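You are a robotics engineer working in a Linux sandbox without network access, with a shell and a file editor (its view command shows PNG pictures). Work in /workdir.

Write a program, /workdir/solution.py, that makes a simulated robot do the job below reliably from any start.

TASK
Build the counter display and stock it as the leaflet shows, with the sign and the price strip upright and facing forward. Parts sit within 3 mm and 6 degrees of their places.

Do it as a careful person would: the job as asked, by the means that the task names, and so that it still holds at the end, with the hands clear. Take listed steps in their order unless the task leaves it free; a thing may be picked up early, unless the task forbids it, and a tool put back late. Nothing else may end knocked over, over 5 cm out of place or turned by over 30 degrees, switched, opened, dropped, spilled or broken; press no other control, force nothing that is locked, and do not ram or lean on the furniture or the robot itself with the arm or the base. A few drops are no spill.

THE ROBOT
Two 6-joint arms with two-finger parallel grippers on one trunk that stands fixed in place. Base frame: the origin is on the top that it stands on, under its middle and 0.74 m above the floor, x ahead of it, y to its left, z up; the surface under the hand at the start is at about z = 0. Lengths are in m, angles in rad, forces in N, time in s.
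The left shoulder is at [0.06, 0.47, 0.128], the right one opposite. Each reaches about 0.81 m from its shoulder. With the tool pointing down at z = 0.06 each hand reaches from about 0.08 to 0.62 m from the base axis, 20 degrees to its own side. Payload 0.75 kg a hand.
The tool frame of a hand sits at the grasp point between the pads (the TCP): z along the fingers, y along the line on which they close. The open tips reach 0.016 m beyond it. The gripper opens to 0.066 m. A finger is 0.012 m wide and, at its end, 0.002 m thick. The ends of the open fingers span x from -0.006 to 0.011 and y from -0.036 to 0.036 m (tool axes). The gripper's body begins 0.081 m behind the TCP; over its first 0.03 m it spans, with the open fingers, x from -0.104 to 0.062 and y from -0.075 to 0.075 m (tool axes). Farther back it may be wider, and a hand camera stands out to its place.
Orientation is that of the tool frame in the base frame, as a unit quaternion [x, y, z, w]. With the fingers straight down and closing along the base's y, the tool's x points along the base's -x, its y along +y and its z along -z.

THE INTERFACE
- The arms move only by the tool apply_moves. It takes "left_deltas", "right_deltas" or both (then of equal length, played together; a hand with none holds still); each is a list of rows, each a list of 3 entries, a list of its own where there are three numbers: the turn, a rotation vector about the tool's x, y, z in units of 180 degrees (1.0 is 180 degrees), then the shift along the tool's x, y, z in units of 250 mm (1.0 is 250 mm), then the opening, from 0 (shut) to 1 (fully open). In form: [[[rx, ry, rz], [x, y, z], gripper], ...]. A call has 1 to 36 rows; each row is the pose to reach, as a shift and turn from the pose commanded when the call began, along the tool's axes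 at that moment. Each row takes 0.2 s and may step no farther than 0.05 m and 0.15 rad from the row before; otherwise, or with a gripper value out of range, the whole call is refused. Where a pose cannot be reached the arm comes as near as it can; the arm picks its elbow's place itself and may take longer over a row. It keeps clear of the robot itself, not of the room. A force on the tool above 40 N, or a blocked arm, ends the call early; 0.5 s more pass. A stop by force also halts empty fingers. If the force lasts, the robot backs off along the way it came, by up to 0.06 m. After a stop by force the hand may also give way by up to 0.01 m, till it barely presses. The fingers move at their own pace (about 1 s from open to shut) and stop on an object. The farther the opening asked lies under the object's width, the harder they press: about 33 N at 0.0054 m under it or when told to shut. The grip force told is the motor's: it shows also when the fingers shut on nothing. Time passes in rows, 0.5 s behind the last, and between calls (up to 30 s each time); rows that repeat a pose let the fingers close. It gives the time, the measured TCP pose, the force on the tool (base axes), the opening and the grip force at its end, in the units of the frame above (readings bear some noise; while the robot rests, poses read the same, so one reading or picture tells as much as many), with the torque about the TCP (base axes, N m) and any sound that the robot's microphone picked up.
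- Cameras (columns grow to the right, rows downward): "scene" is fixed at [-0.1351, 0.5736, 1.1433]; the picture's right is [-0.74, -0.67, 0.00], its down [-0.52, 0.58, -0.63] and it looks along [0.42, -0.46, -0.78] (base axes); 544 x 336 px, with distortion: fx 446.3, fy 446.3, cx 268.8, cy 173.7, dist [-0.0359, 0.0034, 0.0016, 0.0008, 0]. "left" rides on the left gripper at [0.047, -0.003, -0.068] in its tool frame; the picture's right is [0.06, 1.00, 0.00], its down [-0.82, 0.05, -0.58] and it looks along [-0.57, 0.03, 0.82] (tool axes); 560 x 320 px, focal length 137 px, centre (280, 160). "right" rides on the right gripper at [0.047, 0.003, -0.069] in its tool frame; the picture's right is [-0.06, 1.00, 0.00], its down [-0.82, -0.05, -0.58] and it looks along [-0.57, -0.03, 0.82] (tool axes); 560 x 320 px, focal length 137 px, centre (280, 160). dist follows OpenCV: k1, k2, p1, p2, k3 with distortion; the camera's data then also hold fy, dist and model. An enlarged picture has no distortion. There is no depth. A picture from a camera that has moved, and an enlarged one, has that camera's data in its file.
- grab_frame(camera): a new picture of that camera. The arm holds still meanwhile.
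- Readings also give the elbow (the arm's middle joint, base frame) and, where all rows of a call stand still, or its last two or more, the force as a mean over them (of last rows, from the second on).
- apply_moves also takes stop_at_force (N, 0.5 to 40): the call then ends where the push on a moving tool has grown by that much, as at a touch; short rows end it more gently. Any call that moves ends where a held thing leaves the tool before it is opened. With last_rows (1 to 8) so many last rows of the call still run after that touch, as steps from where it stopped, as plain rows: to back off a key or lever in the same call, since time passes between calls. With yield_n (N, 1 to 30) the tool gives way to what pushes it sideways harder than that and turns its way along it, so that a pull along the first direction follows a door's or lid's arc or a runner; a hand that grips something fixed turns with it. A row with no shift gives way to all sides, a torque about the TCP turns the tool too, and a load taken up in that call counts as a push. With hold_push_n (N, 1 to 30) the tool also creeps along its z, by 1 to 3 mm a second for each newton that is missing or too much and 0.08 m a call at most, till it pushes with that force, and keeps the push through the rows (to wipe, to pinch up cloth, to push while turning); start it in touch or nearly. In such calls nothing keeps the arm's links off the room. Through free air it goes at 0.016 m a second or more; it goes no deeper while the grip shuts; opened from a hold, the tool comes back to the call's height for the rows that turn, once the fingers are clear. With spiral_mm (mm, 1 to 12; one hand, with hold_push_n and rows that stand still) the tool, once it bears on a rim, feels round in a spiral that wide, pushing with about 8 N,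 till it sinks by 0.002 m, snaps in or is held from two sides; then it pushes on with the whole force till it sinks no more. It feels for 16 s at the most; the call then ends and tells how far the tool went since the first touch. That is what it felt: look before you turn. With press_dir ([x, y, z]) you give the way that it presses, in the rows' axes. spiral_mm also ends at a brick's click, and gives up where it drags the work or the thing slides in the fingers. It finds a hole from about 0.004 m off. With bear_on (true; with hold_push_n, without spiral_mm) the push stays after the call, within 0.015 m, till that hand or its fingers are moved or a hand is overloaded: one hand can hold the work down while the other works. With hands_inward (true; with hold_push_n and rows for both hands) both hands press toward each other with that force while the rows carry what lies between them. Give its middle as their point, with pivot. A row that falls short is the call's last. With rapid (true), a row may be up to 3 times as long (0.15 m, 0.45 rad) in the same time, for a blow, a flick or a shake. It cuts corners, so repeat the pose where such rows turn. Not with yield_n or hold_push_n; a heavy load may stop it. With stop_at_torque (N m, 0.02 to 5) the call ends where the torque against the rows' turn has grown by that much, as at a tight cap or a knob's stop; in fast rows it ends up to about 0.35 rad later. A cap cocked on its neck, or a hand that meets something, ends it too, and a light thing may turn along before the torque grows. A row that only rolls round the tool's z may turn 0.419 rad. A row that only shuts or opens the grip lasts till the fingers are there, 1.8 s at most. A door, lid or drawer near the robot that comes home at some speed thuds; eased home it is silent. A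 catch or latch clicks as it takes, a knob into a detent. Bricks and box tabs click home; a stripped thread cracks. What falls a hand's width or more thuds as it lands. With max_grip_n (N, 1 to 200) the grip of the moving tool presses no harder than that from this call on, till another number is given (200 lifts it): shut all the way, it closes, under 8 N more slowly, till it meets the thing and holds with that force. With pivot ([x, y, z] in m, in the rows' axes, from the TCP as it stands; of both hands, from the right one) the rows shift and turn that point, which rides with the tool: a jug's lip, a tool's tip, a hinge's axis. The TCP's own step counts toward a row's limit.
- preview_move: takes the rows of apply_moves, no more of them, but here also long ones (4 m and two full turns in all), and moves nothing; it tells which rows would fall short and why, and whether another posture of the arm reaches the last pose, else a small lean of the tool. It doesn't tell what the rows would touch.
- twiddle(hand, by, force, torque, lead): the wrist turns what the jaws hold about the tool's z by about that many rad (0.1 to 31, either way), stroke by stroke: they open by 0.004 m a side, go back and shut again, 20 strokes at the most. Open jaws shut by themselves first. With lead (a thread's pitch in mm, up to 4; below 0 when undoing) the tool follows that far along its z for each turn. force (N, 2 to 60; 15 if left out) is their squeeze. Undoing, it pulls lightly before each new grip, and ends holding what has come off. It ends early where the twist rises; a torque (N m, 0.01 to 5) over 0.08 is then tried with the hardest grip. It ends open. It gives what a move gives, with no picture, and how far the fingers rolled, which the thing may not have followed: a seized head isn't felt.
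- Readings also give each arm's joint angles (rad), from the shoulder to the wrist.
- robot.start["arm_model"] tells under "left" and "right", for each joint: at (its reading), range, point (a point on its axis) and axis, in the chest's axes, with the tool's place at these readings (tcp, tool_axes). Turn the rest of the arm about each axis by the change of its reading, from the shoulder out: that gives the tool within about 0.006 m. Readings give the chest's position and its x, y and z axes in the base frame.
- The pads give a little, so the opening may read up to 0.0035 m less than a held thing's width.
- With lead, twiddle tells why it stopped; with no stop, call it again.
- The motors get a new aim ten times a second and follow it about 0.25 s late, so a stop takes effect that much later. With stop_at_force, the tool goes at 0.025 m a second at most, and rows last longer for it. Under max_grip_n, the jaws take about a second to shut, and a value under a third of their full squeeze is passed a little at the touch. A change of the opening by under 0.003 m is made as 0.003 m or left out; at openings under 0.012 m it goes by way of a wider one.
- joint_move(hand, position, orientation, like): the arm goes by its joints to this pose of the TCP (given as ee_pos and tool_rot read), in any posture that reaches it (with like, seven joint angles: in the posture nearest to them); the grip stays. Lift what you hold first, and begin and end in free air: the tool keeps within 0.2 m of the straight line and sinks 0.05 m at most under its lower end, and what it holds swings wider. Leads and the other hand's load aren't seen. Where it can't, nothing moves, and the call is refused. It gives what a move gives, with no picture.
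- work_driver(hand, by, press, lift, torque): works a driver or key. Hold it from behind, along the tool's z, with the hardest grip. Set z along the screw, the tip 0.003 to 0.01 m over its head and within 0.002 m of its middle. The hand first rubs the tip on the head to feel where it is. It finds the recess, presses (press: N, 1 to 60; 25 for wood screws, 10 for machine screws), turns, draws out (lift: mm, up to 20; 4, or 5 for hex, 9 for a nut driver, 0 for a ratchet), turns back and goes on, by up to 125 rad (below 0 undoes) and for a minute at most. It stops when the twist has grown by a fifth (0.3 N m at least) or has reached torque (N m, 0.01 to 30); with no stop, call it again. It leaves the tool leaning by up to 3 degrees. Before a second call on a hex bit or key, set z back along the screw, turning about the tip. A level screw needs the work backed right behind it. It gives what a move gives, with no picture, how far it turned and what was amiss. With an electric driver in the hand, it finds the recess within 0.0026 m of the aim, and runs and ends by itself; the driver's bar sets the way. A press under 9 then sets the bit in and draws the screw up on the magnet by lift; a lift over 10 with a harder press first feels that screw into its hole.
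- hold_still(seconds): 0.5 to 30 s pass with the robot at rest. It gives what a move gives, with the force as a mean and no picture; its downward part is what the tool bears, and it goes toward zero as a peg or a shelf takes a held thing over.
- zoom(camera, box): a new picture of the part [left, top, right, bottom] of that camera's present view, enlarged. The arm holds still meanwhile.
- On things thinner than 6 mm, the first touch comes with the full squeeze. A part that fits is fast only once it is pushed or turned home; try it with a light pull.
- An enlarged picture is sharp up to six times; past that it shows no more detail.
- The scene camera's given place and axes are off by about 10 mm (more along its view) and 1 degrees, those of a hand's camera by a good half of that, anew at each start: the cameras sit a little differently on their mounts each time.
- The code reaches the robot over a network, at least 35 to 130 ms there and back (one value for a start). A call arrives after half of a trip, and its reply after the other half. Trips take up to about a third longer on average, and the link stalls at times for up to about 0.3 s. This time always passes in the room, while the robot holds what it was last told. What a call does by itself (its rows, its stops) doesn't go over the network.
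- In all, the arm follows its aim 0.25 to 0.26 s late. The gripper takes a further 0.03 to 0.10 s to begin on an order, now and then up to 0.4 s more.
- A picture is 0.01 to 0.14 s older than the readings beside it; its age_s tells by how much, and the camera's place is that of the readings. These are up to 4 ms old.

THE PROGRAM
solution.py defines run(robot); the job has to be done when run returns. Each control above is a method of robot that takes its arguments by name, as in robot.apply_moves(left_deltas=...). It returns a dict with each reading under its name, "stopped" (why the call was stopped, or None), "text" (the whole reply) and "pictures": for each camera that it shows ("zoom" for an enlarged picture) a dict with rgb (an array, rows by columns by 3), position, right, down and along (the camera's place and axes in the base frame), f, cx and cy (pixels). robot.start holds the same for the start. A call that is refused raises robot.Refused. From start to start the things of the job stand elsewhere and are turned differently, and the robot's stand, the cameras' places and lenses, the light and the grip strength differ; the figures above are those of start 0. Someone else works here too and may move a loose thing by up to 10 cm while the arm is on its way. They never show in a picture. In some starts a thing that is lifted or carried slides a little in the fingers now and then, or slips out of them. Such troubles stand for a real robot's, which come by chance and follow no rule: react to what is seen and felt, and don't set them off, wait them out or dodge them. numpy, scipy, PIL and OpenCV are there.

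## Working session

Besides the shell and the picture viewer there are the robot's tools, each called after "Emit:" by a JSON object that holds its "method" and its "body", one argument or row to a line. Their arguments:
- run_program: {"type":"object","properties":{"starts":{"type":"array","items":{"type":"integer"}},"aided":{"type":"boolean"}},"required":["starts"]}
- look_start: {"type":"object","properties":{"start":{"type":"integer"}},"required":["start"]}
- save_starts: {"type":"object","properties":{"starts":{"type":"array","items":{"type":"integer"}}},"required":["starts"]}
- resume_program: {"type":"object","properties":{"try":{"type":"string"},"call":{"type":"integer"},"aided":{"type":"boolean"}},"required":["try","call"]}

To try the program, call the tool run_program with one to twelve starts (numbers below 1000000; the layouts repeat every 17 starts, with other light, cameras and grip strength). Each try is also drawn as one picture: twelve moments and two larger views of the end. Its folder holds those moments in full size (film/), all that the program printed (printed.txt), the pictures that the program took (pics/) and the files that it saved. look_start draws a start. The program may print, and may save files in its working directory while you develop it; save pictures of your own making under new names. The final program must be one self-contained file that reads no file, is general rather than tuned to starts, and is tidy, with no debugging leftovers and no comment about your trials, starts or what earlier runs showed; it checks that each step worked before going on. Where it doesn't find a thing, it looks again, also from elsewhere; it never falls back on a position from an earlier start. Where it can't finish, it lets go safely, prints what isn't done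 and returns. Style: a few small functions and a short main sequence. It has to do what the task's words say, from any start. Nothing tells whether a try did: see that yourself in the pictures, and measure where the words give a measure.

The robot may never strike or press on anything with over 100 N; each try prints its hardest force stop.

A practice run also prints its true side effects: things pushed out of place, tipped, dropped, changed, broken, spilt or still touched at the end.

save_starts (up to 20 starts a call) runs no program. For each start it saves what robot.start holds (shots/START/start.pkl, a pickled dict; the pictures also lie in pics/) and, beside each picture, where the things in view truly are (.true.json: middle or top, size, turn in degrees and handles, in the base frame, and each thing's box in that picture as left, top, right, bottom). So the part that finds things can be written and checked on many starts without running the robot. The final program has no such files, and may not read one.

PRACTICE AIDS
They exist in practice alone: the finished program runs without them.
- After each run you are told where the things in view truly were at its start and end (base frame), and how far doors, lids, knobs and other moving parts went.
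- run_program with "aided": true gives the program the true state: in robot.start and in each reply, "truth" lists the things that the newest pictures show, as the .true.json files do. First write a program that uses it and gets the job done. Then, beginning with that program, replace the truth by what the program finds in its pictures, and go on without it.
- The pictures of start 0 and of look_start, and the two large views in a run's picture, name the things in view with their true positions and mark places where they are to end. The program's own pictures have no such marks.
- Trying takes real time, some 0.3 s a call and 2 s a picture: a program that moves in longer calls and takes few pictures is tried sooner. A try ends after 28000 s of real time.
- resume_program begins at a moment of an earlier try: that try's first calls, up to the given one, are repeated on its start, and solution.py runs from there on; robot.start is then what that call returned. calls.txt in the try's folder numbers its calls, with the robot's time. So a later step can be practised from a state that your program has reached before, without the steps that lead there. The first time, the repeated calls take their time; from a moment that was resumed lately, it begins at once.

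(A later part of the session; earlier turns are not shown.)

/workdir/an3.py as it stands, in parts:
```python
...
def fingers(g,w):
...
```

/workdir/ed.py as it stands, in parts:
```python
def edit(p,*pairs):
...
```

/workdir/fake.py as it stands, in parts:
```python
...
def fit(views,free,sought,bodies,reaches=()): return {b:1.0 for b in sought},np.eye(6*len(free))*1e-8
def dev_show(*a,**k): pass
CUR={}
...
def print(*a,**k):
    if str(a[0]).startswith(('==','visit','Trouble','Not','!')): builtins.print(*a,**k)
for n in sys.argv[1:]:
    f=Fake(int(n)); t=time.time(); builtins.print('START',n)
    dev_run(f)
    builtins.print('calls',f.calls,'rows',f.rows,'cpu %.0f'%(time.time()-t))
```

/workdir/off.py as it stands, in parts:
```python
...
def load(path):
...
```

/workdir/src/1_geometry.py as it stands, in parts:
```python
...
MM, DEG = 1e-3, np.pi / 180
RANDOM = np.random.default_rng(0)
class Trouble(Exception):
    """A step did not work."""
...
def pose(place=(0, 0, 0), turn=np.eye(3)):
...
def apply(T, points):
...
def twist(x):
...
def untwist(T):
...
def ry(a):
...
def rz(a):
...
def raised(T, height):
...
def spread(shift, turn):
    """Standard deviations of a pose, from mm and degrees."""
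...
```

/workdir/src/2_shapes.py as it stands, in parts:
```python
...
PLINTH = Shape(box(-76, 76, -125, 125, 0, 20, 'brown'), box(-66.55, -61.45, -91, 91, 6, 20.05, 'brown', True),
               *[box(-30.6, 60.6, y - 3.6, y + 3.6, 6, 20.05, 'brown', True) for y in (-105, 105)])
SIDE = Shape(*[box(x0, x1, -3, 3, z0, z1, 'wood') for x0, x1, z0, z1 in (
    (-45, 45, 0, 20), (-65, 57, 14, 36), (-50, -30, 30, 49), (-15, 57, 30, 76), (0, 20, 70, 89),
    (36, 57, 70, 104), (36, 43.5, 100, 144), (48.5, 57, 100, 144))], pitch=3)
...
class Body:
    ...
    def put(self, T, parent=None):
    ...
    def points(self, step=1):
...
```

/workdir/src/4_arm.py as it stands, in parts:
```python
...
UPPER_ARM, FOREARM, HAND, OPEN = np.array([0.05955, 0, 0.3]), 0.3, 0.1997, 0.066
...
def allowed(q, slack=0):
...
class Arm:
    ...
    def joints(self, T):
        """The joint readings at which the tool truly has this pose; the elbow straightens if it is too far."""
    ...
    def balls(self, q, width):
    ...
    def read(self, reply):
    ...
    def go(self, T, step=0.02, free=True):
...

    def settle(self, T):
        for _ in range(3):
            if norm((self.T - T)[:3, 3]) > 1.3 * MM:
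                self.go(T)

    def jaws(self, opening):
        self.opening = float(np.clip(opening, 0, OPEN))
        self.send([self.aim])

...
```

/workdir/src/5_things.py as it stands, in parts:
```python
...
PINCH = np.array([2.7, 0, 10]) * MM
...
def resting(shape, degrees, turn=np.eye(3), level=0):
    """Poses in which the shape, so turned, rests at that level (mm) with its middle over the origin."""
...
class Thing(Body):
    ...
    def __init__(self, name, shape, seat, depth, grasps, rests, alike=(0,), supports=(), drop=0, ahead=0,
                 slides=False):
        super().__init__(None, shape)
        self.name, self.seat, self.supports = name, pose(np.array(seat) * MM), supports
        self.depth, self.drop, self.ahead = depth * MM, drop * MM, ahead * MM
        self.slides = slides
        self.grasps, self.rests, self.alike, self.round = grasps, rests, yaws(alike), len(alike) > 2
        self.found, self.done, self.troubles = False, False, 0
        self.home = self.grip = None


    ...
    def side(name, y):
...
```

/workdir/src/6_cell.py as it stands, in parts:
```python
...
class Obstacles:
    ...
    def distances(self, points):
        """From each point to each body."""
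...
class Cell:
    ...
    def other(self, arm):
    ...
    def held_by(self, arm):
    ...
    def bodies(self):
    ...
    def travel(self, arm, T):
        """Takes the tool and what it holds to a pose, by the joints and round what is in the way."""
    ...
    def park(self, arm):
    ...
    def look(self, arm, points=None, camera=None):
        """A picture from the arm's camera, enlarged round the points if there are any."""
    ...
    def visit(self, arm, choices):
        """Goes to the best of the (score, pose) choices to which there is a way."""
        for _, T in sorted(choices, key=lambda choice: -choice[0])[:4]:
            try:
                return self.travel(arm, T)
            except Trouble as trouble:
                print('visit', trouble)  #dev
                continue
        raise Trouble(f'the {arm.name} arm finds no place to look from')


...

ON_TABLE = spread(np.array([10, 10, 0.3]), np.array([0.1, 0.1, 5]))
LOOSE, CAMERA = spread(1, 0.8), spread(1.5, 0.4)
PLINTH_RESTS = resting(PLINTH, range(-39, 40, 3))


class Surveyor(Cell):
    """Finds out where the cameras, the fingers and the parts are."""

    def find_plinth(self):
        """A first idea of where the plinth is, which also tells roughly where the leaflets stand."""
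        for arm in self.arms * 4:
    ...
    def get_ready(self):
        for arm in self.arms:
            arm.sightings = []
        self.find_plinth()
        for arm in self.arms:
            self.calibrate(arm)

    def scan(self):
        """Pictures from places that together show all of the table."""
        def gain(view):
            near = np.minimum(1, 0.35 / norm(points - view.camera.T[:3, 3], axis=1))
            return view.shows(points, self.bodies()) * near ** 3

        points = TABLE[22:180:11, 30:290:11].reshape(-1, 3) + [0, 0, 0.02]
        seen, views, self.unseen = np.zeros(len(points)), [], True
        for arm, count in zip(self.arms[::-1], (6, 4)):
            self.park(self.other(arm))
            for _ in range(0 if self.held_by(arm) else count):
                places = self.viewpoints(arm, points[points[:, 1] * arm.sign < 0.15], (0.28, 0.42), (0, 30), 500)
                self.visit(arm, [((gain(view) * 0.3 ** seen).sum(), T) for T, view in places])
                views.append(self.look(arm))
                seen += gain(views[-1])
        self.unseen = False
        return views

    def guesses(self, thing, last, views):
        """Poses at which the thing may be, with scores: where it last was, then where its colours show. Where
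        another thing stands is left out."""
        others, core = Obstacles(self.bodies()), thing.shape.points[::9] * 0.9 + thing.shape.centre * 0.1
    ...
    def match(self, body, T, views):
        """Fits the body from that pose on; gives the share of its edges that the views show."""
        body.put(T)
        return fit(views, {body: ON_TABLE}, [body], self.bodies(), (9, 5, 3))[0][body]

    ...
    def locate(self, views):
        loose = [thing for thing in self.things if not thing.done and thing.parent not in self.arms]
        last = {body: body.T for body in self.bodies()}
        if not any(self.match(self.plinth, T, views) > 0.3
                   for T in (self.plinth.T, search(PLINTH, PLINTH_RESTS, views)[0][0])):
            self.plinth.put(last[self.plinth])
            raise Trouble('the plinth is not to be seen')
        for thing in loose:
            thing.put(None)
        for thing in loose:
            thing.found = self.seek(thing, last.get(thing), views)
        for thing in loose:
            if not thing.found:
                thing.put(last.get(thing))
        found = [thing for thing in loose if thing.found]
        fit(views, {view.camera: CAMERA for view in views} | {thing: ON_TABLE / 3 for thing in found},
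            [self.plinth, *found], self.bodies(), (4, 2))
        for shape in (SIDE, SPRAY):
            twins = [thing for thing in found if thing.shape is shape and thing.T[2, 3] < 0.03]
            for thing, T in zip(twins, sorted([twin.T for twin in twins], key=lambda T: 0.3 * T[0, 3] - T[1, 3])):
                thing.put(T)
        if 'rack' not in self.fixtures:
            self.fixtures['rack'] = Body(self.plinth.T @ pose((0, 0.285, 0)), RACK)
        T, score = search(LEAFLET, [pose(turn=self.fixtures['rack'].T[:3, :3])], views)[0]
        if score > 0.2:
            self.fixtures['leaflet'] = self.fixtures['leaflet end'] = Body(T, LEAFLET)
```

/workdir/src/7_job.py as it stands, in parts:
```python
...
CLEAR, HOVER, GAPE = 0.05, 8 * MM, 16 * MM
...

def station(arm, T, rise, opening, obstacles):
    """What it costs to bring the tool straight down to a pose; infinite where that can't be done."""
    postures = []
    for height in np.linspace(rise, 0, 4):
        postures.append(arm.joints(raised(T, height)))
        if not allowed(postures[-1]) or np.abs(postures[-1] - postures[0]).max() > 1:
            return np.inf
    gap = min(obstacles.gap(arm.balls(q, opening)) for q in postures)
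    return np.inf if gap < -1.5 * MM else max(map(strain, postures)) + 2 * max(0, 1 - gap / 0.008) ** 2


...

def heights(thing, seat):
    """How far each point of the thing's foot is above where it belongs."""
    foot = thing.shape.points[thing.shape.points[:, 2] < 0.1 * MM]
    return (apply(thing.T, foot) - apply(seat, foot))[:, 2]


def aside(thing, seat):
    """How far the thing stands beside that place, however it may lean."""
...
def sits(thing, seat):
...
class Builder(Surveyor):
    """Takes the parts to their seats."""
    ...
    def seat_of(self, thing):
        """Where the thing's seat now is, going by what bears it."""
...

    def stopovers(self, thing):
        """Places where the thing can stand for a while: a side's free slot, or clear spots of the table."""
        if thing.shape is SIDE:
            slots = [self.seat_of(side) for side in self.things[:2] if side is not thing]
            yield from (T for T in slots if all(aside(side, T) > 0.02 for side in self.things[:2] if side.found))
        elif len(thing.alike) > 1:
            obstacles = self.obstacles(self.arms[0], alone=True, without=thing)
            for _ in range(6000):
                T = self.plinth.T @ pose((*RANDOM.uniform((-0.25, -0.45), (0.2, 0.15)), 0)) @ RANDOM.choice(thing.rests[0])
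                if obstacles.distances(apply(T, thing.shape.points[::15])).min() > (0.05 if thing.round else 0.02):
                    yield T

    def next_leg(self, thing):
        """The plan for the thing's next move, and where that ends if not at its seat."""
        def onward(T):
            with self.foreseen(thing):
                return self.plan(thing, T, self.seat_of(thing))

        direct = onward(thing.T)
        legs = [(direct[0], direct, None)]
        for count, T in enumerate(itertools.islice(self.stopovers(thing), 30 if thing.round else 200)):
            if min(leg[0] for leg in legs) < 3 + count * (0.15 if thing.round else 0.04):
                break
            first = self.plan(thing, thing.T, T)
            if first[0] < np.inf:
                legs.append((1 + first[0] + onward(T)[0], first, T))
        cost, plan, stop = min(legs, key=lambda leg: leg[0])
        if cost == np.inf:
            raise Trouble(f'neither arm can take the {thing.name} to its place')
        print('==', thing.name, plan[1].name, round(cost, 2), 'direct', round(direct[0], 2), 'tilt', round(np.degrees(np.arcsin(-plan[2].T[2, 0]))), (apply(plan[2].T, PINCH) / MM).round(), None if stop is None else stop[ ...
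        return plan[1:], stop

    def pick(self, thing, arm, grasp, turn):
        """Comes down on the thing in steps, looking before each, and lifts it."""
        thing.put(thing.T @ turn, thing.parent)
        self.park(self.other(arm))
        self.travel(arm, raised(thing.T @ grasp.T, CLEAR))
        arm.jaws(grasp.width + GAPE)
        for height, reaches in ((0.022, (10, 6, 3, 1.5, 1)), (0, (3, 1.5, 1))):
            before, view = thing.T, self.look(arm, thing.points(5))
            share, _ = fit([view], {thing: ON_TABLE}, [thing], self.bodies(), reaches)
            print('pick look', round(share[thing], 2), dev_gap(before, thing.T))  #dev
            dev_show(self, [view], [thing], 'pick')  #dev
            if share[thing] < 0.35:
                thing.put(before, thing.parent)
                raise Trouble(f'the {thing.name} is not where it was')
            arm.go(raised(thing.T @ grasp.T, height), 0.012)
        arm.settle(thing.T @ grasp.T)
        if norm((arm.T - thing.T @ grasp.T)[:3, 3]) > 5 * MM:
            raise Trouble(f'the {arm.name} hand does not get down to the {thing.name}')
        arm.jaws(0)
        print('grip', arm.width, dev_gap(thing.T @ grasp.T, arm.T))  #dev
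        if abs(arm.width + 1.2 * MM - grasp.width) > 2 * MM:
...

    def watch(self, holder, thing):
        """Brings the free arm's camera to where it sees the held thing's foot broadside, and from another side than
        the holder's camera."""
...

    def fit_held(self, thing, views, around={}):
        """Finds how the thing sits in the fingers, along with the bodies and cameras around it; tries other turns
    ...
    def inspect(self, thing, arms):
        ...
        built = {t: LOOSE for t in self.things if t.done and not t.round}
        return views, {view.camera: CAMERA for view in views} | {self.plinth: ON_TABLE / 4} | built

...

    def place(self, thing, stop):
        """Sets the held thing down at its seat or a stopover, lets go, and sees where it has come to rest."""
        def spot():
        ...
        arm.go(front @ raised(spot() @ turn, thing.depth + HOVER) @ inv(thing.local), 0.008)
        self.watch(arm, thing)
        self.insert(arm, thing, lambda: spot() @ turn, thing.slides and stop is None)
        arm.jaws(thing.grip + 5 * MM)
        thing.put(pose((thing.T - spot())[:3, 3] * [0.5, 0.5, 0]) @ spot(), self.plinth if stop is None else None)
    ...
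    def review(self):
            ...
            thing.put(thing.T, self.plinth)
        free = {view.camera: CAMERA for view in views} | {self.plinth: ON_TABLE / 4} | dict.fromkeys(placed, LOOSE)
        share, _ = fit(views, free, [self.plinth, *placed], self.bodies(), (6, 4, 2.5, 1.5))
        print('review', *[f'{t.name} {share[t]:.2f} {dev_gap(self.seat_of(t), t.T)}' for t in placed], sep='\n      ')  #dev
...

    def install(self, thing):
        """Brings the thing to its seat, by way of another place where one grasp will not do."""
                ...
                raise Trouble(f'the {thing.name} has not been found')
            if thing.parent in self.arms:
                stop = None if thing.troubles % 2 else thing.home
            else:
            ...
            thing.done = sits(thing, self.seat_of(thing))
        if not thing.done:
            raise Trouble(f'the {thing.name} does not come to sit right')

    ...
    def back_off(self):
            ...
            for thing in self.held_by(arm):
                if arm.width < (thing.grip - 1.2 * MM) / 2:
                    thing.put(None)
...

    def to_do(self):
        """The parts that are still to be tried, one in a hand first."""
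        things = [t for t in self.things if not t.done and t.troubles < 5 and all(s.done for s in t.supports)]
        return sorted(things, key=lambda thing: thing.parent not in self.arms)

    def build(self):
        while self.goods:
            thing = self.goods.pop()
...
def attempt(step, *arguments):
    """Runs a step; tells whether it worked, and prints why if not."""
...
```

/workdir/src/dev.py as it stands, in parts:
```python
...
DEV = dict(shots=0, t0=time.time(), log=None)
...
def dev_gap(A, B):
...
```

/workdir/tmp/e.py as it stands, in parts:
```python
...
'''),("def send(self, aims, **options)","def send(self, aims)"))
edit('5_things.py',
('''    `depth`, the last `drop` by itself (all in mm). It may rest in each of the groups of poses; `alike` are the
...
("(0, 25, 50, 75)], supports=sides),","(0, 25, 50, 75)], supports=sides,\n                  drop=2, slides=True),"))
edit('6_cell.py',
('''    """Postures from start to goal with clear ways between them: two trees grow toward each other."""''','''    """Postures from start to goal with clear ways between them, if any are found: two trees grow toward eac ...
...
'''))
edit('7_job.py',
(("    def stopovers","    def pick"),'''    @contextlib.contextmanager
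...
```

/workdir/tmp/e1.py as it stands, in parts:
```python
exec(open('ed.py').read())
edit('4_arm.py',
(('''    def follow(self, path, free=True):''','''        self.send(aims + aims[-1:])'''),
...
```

```bash
cd /workdir && python3 - < tmp/e1.py && cat > tmp/e2.py <<'E'
exec(open('ed.py').read())
edit('5_things.py',
('''        self.home = self.grip = None''','''        self.home = self.stop = self.grasp = None'''))
edit('6_cell.py',
('''ON_TABLE = spread(np.array([10, 10, 0.3]), np.array([0.1, 0.1, 5]))
LOOSE, CAMERA = spread(1, 0.8), spread(1.5, 0.4)
PLINTH_RESTS = resting(PLINTH, range(-39, 40, 3))
''','''LOOSE, CAMERA = spread(1, 0.8), spread(1.5, 0.4)
PLINTH_RESTS = resting(PLINTH, range(-39, 40, 3))


def on_table(body):
    """The spread of a body that can slide and turn on the table; a round one is not turned about its own axis."""
    up = body.T[2, :3] ** 2
    return spread(10 - 9.7 * up, 0.1 + 4.9 * up * [1, 1, not getattr(body, 'round', False)])
'''),
('{body: ON_TABLE}','{body: on_table(body)}'),
('{thing: ON_TABLE / 3 for','{thing: on_table(thing) / 3 for'))
edit('7_job.py',
(('def station(','def heights('),'''def station(arm, T, rise, opening, obstacles, slack=0):
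    """What it costs to bring the tool straight down to a pose; infinite where that can't be done."""
    postures = []
    for height in np.linspace(rise, 0, 4):
        postures.append(arm.joints(raised(T, height)))
        if not allowed(postures[-1], slack) or np.abs(postures[-1] - postures[0]).max() > 1:
            return np.inf
    gap = min(obstacles.gap(arm.balls(q, opening)) for q in postures)
    return np.inf if gap < -1.5 * MM - 0.1 * slack else max(map(strain, postures)) + 2 * max(0, 1 - gap / 0.008) ** 2


def best_turn(arm, thing, T, grasp, opening, obstacles, slack=0):
    """The cost of the grasp with the thing at that pose, and which of the thing's alike turns is best for it."""
    rise = max(CLEAR, thing.depth + 0.025)
    costs = [station(arm, T @ turn @ grasp, rise, opening, obstacles, slack) for turn in thing.alike]
    return min(costs), thing.alike[np.argmin(costs)]


'''),
(('    def stopovers(','    def next_leg('),'''    def clear_spots(self, thing):
        """Random poses in which the thing would stand free on the table."""
        obstacles = self.obstacles(self.arms[0], alone=True, without=thing)
        for x, y, yaw in RANDOM.uniform((-0.25, -0.45, 0), (0.2, 0.15, 2 * np.pi), (6000, 3)):
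            T = self.plinth.T @ pose((x, y, 0), rz(yaw))
            if obstacles.distances(apply(T, thing.shape.points[::15])).min() > (0.05 if thing.round else 0.02):
                yield T

    def stopovers(self, thing):
        """Places where the thing can be left for a while: clear spots, or for a side the other one's free slot."""
        sides = [side for side in self.things if side.shape is thing.shape is SIDE]
        slots = [self.seat_of(side) for side in sides if side is not thing]
        free = [T for T in slots if all(aside(side, T) > 0.02 for side in sides if side.found)]
        return self.clear_spots(thing) if thing.stands else free

'''),
(('    def pick(','    def watch('),'''    def sight(self, thing, arm, reaches):
        """Takes a close look at a thing that stands, and fits it from several places if the first fit is poor."""
        start, view, results = thing.T, self.look(arm, thing.points(5)), []
        for x, y in ((0, 0), (12, 0), (-12, 0), (0, 12), (0, -12)):
            thing.put(pose(start[:3, :3] @ (x, y, 0) * [MM, MM, 0]) @ start, thing.parent)
            share, _ = fit([view], {thing: on_table(thing)}, [thing], self.bodies(), reaches)
            results.append((share[thing] - 0.1 * bool(results), thing.T))
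            print('pick look', round(share[thing], 2), dev_gap(start, thing.T))  #dev
            if share[thing] > 0.5:
                break
        share, T = max(results, key=lambda result: result[0])
        thing.put(T if share > 0.3 else start, thing.parent)
        dev_show(self, [view], [thing], 'pick')  #dev
        if share <= 0.3:
            raise Trouble(f'the {thing.name} is not where it was')

    def pick(self, thing, arm, grasp, turn):
        """Comes down on the thing in steps, looking after each, and lifts it."""
        thing.put(thing.T @ turn, thing.parent)
        self.park(self.other(arm))
        self.travel(arm, raised(thing.T @ grasp.T, CLEAR))
        arm.jaws(grasp.width + GAPE)
        self.sight(thing, arm, (10, 6, 3, 1.5, 1))
        for height in (0.022, 0):
            arm.go(raised(thing.T @ grasp.T, height), 0.012)
            self.sight(thing, arm, (4, 2.5, 1.5, 1))
        if not arm.settle(thing.T @ grasp.T):
            raise Trouble(f'the {arm.name} hand does not get down to the {thing.name}')
        arm.jaws(0)
        print('grip', arm.width, dev_gap(thing.T @ grasp.T, arm.T))  #dev
        if abs(arm.width + 1.2 * MM - grasp.width) > 2 * MM:
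            raise Trouble(f'the fingers did not close on the {thing.name}')
        off = untwist(inv(thing.T @ grasp.T) @ arm.T) * [1, 0, 1, 0, 1, 0]
        thing.home, thing.grasp = thing.T, grasp
        thing.put(arm.T @ inv(grasp.T @ twist(off)), arm)
        arm.go(raised(arm.T, thing.depth + 0.025), 0.01)
        self.fit_held(thing, [self.look(arm, thing.points(5))])

    def stand(self, thing):
        """Presses the held thing's foot on a clear spot of the table, which turns it upright between the fingers."""
        arm, obstacles = thing.parent, self.obstacles(thing.parent, alone=True)
        meant = pose(apply(inv(thing.local), PINCH), thing.grasp.T[:3, :3]) @ pose(-PINCH)
        tools = [T @ meant for T in itertools.islice(self.clear_spots(thing), 600)]
        costs = [station(arm, T, 2 * CLEAR, OPEN, obstacles) + 0.2 * norm(arm.joints(T) - arm.q) for T in tools]
        if min(costs, default=np.inf) == np.inf:
            raise Trouble(f'there is no room to stand the {thing.name} on the table')
        tool = tools[np.argmin(costs)]
        print('stand', thing.name, round(min(costs), 2), tool[:3, 3], dev_gap(inv(meant), thing.local))  #dev
        self.park(self.other(arm))
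        self.travel(arm, raised(tool, 0.025 - apply(tool @ thing.local, thing.shape.points)[:, 2].min()))
        arm.go(raised(tool, -5 * MM), 0.004, free=False)
        print('stood', dev_gap(tool @ inv(meant), arm.T @ inv(meant)))  #dev
        thing.put(arm.T @ inv(meant), arm)

    def let_go(self, thing):
        arm = thing.parent
        self.stand(thing)
        arm.jaws(thing.grasp.width + GAPE)
        thing.put(raised(thing.T, -thing.T[2, 3]))
        arm.rise(CLEAR)

'''),
('{self.plinth: ON_TABLE / 4} | built','{self.plinth: on_table(self.plinth) / 4} | built'),
(('    def place(','        self.watch(arm, thing)'),'''    def carry(self, thing, T):
        """Brings the held thing over that pose, straightening it if it has turned too far between the fingers.
        Gives the alike turn in which it is to be set down."""
        arm, front = thing.parent, pose(self.plinth.T[:3, 0] * -thing.ahead)
        self.park(self.other(arm))
        for _ in range(4):
            held = thing.local
            cost, turn = best_turn(arm, thing, raised(T, thing.drop), inv(held), thing.grasp.width,
                                   self.obstacles(arm, alone=True), slack=0.015)
            if cost == np.inf:
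                self.stand(thing)
                arm.rise(CLEAR)
            else:
                self.travel(arm, front @ front @ raised(T @ turn, thing.depth + 0.025) @ inv(held))
            self.fit_held(thing, [self.look(arm, thing.points(5))])
            if cost < np.inf and norm(untwist(inv(held) @ thing.local)[3:]) < 5 * DEG:
                arm.go(front @ raised(T @ turn, thing.depth + HOVER) @ inv(thing.local), 0.008)
                return turn
        raise Trouble(f'the {thing.name} can not be set down as it is held')

    def place(self, thing, stop):
        """Sets the held thing down at its seat or a stopover, lets go, and sees where it has come to rest."""
        def spot():
            return self.seat_of(thing) if stop is None else stop

        arm, turn = thing.parent, self.carry(thing, spot())
'''),
('arm.jaws(thing.grip + 5 * MM)','arm.jaws(thing.grasp.width + 5 * MM)'),
('''{self.plinth: ON_TABLE / 4} | dict.fromkeys(placed, LOOSE)''','''dict.fromkeys(placed, LOOSE)
        free[self.plinth] = on_table(self.plinth) / 4'''),
(('''            if thing.parent in self.arms:
                stop = None''','''        if not thing.done:
            raise'''),'''            if thing.parent not in self.arms:
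                plan, thing.stop = self.next_leg(thing)
                self.pick(thing, *plan)
                self.place(thing, thing.stop)
            elif thing.troubles % 2:
                self.place(thing, thing.stop)
            else:
                self.put_back(thing)
            thing.done = sits(thing, self.seat_of(thing))
'''),
('''    def install(self''','''    def put_back(self, thing):
        if thing.stands:
            self.let_go(thing)
        else:
            self.place(thing, thing.home)

    def install(self'''),
('(thing.grip - 1.2 * MM) / 2','(thing.grasp.width - 1.2 * MM) / 2'),
(('    def to_do(','    def build('),'''    def to_do(self):
        """The parts that are still to be tried, one in a hand first."""
        held = [thing for thing in self.things if thing.parent in self.arms]
        return [thing for thing in held or self.things
                if not thing.done and thing.troubles < 6 and all(support.done for support in thing.supports)]

'''),
(('''        for arm in self.arms:
            for thing in self.held_by(arm):
                attempt(''','''        for arm in self.arms:
            attempt(self.park'''),'''        self.unseen = False
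        for thing in self.things:
            for step in (self.put_back, self.let_go):
                if thing.parent in self.arms:
                    attempt(step, thing)
'''),
('''    except Trouble as trouble:
        print('Trouble:', trouble)
        return False''','''    except Exception as trouble:
        print('Trouble:', trouble)
        if not isinstance(trouble, Trouble): print('CRASH', traceback.format_exc()[-900:])  #dev
        return False'''))
edit('5_things.py',
('''        self.slides = slides
''','''        self.slides, self.stands = slides, len(alike) > 1
'''))
edit('4_arm.py',
(('    def settle(','    def jaws('),'''    def settle(self, T):
        """Makes up for what the tool has stayed behind; tells whether it is near enough then."""
        for tolerance in (1.5, 1.5, 2, 2.5, 3):
            if norm((self.T - T)[:3, 3]) > tolerance * MM:
                self.go(T)
        return norm((self.T - T)[:3, 3]) < 5 * MM

'''))
E
python3 - < tmp/e2.py && grep -n "ON_TABLE\|\.grip" src/*.py; python3 build.py; sed -i 's/^def dev_show(\*a,\*\*k): pass/def dev_show(*a,**k): pass/' fake.py
```

```text
1483 lines
```

```bash
cd /workdir && cat build.py && python3 - <<'E'
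import pickle
for n in (1,4):
    s=pickle.load(open(f'shots/{n}/start.pkl','rb')); print(n,s['left_ee_pos'],s['right_ee_pos'],s['left_joint angles'])
E
cat > src/exp_stand.py <<'E'


_pick = Builder.pick
def exp_pick(self, thing, arm, grasp, turn):
    _pick(self, thing, arm, grasp, turn)
    if DEV['exp'] and thing.shape not in DEV.setdefault('tested', []) and thing.name not in ('orange jar', 'teal jar', 'purple jar'):
        DEV['tested'].append(thing.shape)
        tilt = 18 * DEG * (1 if grasp.T[2, 0] < 0 else -1)
        for g in (grasp._replace(T=grasp.T @ pose(PINCH) @ pose(turn=ry(tilt)) @ pose(-PINCH)), grasp):
            thing.grasp = g
            try:
                self.stand(thing); arm.rise(CLEAR); self.fit_held(thing, [self.look(arm, thing.points(5))])
                print('EXP after', dev_gap(inv(g.T), thing.local))
            finally: thing.grasp = grasp
Builder.pick = exp_pick
_run = run
def run(robot):
    DEV['exp'] = np.allclose(robot.start['left_ee_pos'][:2], EXP_POS, atol=3e-4)
    _run(robot)
E
```

```text
"""python3 build.py [extra files in src] ; 'final' strips the dev lines"""
import sys,glob,re
final='final' in sys.argv
extra=[a for a in sys.argv[1:] if a!='final']
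files=sorted(glob.glob('src/[0-9]_*.py'))+([] if final else ['src/dev.py'])+['src/%s.py'%e for e in extra]
s=''.join(open(f).read() for f in files)
if final: s=''.join(l for l in s.splitlines(True) if not l.rstrip().endswith('#dev'))
open('solution.py','w').write(s); compile(s,'solution.py','exec'); print(len(s.splitlines()),'lines')
1 [0.3756, 0.1846, 0.2154] [0.3163, -0.159, 0.2764] [0.737, 0.237, 0.0, 1.302, -0.002, 1.616, 0.735]
4 [0.3229, 0.1445, 0.2157] [0.3782, -0.1799, 0.2153] [0.89, 0.209, 0.0, 1.339, 0.002, 1.606, 0.887]
```

```bash
cd /workdir && sed -i 's/EXP_POS/(0.3756, 0.1846)/' src/exp_stand.py && python3 build.py exp_stand && timeout 560 python3 - 1 < fake.py 2>&1 | tail -30
```

```text
1502 lines
Trouble: maximum recursion depth exceeded
== right side right 1.25 direct 1.25 tilt 65 [-3.  0. 50.] None
Trouble: maximum recursion depth exceeded
== right side right 1.25 direct 1.25 tilt 65 [-3.  0. 50.] None
Trouble: maximum recursion depth exceeded
== right side right 1.25 direct 1.25 tilt 65 [-3.  0. 50.] None
Trouble: maximum recursion depth exceeded
== right side right 1.25 direct 1.25 tilt 65 [-3.  0. 50.] None
Trouble: maximum recursion depth exceeded
== right side right 1.25 direct 1.25 tilt 65 [-3.  0. 50.] None
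Trouble: maximum recursion depth exceeded
== right side right 1.25 direct 1.25 tilt 65 [-3.  0. 50.] None
Trouble: maximum recursion depth exceeded
== right side right 1.25 direct 1.25 tilt 65 [-3.  0. 50.] None
Trouble: maximum recursion depth exceeded
Not done: the right side is not in its place.
Not done: the left side is not in its place.
Not done: the white board is not in its place.
Not done: the green board is not in its place.
Not done: the price strip is not in its place.
Not done: the sign is not in its place.
Not done: the spray is not in its place.
Not done: the spray is not in its place.
Not done: the spray is not in its place.
Not done: the spray is not in its place.
Not done: the red jar is not in its place.
Not done: the orange jar is not in its place.
Not done: the teal jar is not in its place.
Not done: the purple jar is not in its place.
calls 378 rows 6333 cpu 232
```

```bash
cd /workdir && sed -i 's/\b_pick\b/_pick0/g; s/\b_run\b/_run0/g' src/exp_stand.py && python3 build.py exp_stand && sed -i "s/'Not','!'/'Not','!','stand','CRASH','EXP'/; s/^    dev_run(f)/    DEV['exp']=n=='1'; dev_run(f)/" fake.py && timeout 570 python3 - 1 < fake.py 2>&1 | tail -50
```

```text
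1502 lines
== spray right 1.32 direct 3.58 tilt -30 [ 0.  0. 28.] [ 0.298 -0.282  0.   ]
stand spray 0.34 [ 0.294 -0.265  0.037] [8.7 0.0 1.4 | -0.0 -18.0 -0.0]
EXP after [-0.0 0.0 0.0 | -0.0 -0.0 -0.0]
stand spray 0.14 [ 0.285 -0.261  0.035] [-8.7 0.0 1.4 | -0.0 18.0 -0.0]
EXP after [-0.0 0.0 0.0 | 0.0 0.0 -0.0]
== right side right 1.25 direct 1.25 tilt 65 [-3.  0. 50.] None
stand right side 0.23 [0.227 0.029 0.059] [-15.6 0.0 1.5 | 0.0 18.0 -0.0]
EXP after [0.0 -0.0 -0.0 | -0.0 -0.0 -0.0]
stand right side 0.21 [0.207 0.048 0.057] [15.3 -0.0 3.4 | -0.0 -18.0 -0.0]
EXP after [0.0 -0.0 -0.0 | -0.0 0.0 0.0]
== left side left 0.04 direct 0.04 tilt -15 [ 8.  0. 60.] None
== white board right 0.32 direct 0.32 tilt 0 [ 0.  0. 10.] None
stand white board 0.71 [ 0.245 -0.413  0.019] [-0.0 -3.2 0.5 | -18.0 0.0 0.0]
EXP after [-0.0 0.0 -0.0 | 0.0 -0.0 0.0]
stand white board 0.41 [ 0.234 -0.358  0.021] [0.0 3.2 0.5 | 18.0 -0.0 0.0]
EXP after [0.0 0.0 -0.0 | -0.0 0.0 -0.0]
== green board right 0.33 direct 0.33 tilt 0 [ 0.  0. 10.] None
stand green board 0.78 [ 0.32  -0.437  0.019] [-0.0 -3.2 0.5 | -18.0 0.0 0.0]
EXP after [0.0 0.0 -0.0 | 0.0 0.0 -0.0]
stand green board 0.4 [ 0.272 -0.469  0.021] [0.0 3.2 0.5 | 18.0 -0.0 -0.0]
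EXP after [0.0 0.0 -0.0 | 0.0 -0.0 0.0]
== price strip left 1.63 direct 1.63 tilt -20 [ 0.  0. 34.] None
stand price strip 0.22 [0.218 0.074 0.044] [0.0 10.5 1.7 | 18.0 -0.0 -0.0]
EXP after [0.0 -0.0 -0.0 | 0.0 -0.0 0.0]
stand price strip 0.11 [ 0.243 -0.05   0.042] [-0.0 -10.5 1.7 | -18.0 0.0 0.0]
EXP after [0.0 -0.0 -0.0 | -0.0 0.0 -0.0]
== sign left 0.68 direct 0.68 tilt -50 [ 0. 25. 76.] None
stand sign 0.22 [ 0.194 -0.023  0.083] [0.0 24.7 -4.0 | 18.0 -0.0 0.0]
EXP after [-0.0 0.0 0.0 | -0.0 0.0 0.0]
stand sign 0.13 [ 0.149 -0.08   0.08 ] [-0.0 -22.3 11.4 | -18.0 0.0 0.0]
EXP after [-0.0 0.0 0.0 | 0.0 -0.0 -0.0]
== spray right 0.16 direct 0.16 tilt -30 [ 0.  0. 28.] None
== spray right 0.64 direct 0.64 tilt 20 [ 0.  0. 28.] None
== spray right 0.33 direct 0.33 tilt -30 [ 0.  0. 28.] None
== spray right 0.34 direct 0.34 tilt -30 [ 0.  0. 28.] None
== red jar left 0.16 direct 0.16 tilt -20 [ 0.  0. 25.] None
stand red jar 0.32 [ 0.221 -0.055  0.035] [7.7 0.0 1.2 | -0.0 -18.0 -0.0]
EXP after [-0.0 0.0 -0.0 | 0.0 -0.0 0.0]
stand red jar 0.15 [ 0.204 -0.061  0.033] [-7.7 0.0 1.2 | 0.0 18.0 0.0]
EXP after [-0.0 0.0 -0.0 | 0.0 0.0 -0.0]
== orange jar left 1.35 direct 1.35 tilt -30 [ 0.  0. 25.] None
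Trouble: neither arm can take the teal jar to its place
Trouble: neither arm can take the teal jar to its place
Trouble: neither arm can take the teal jar to its place
Trouble: neither arm can take the teal jar to its place
Trouble: neither arm can take the teal jar to its place
Trouble: neither arm can take the teal jar to its place
== purple jar right 0.16 direct 0.16 tilt -20 [ 0.  0. 25.] None
Not done: the teal jar is not in its place.
calls 490 rows 6594 cpu 427
```

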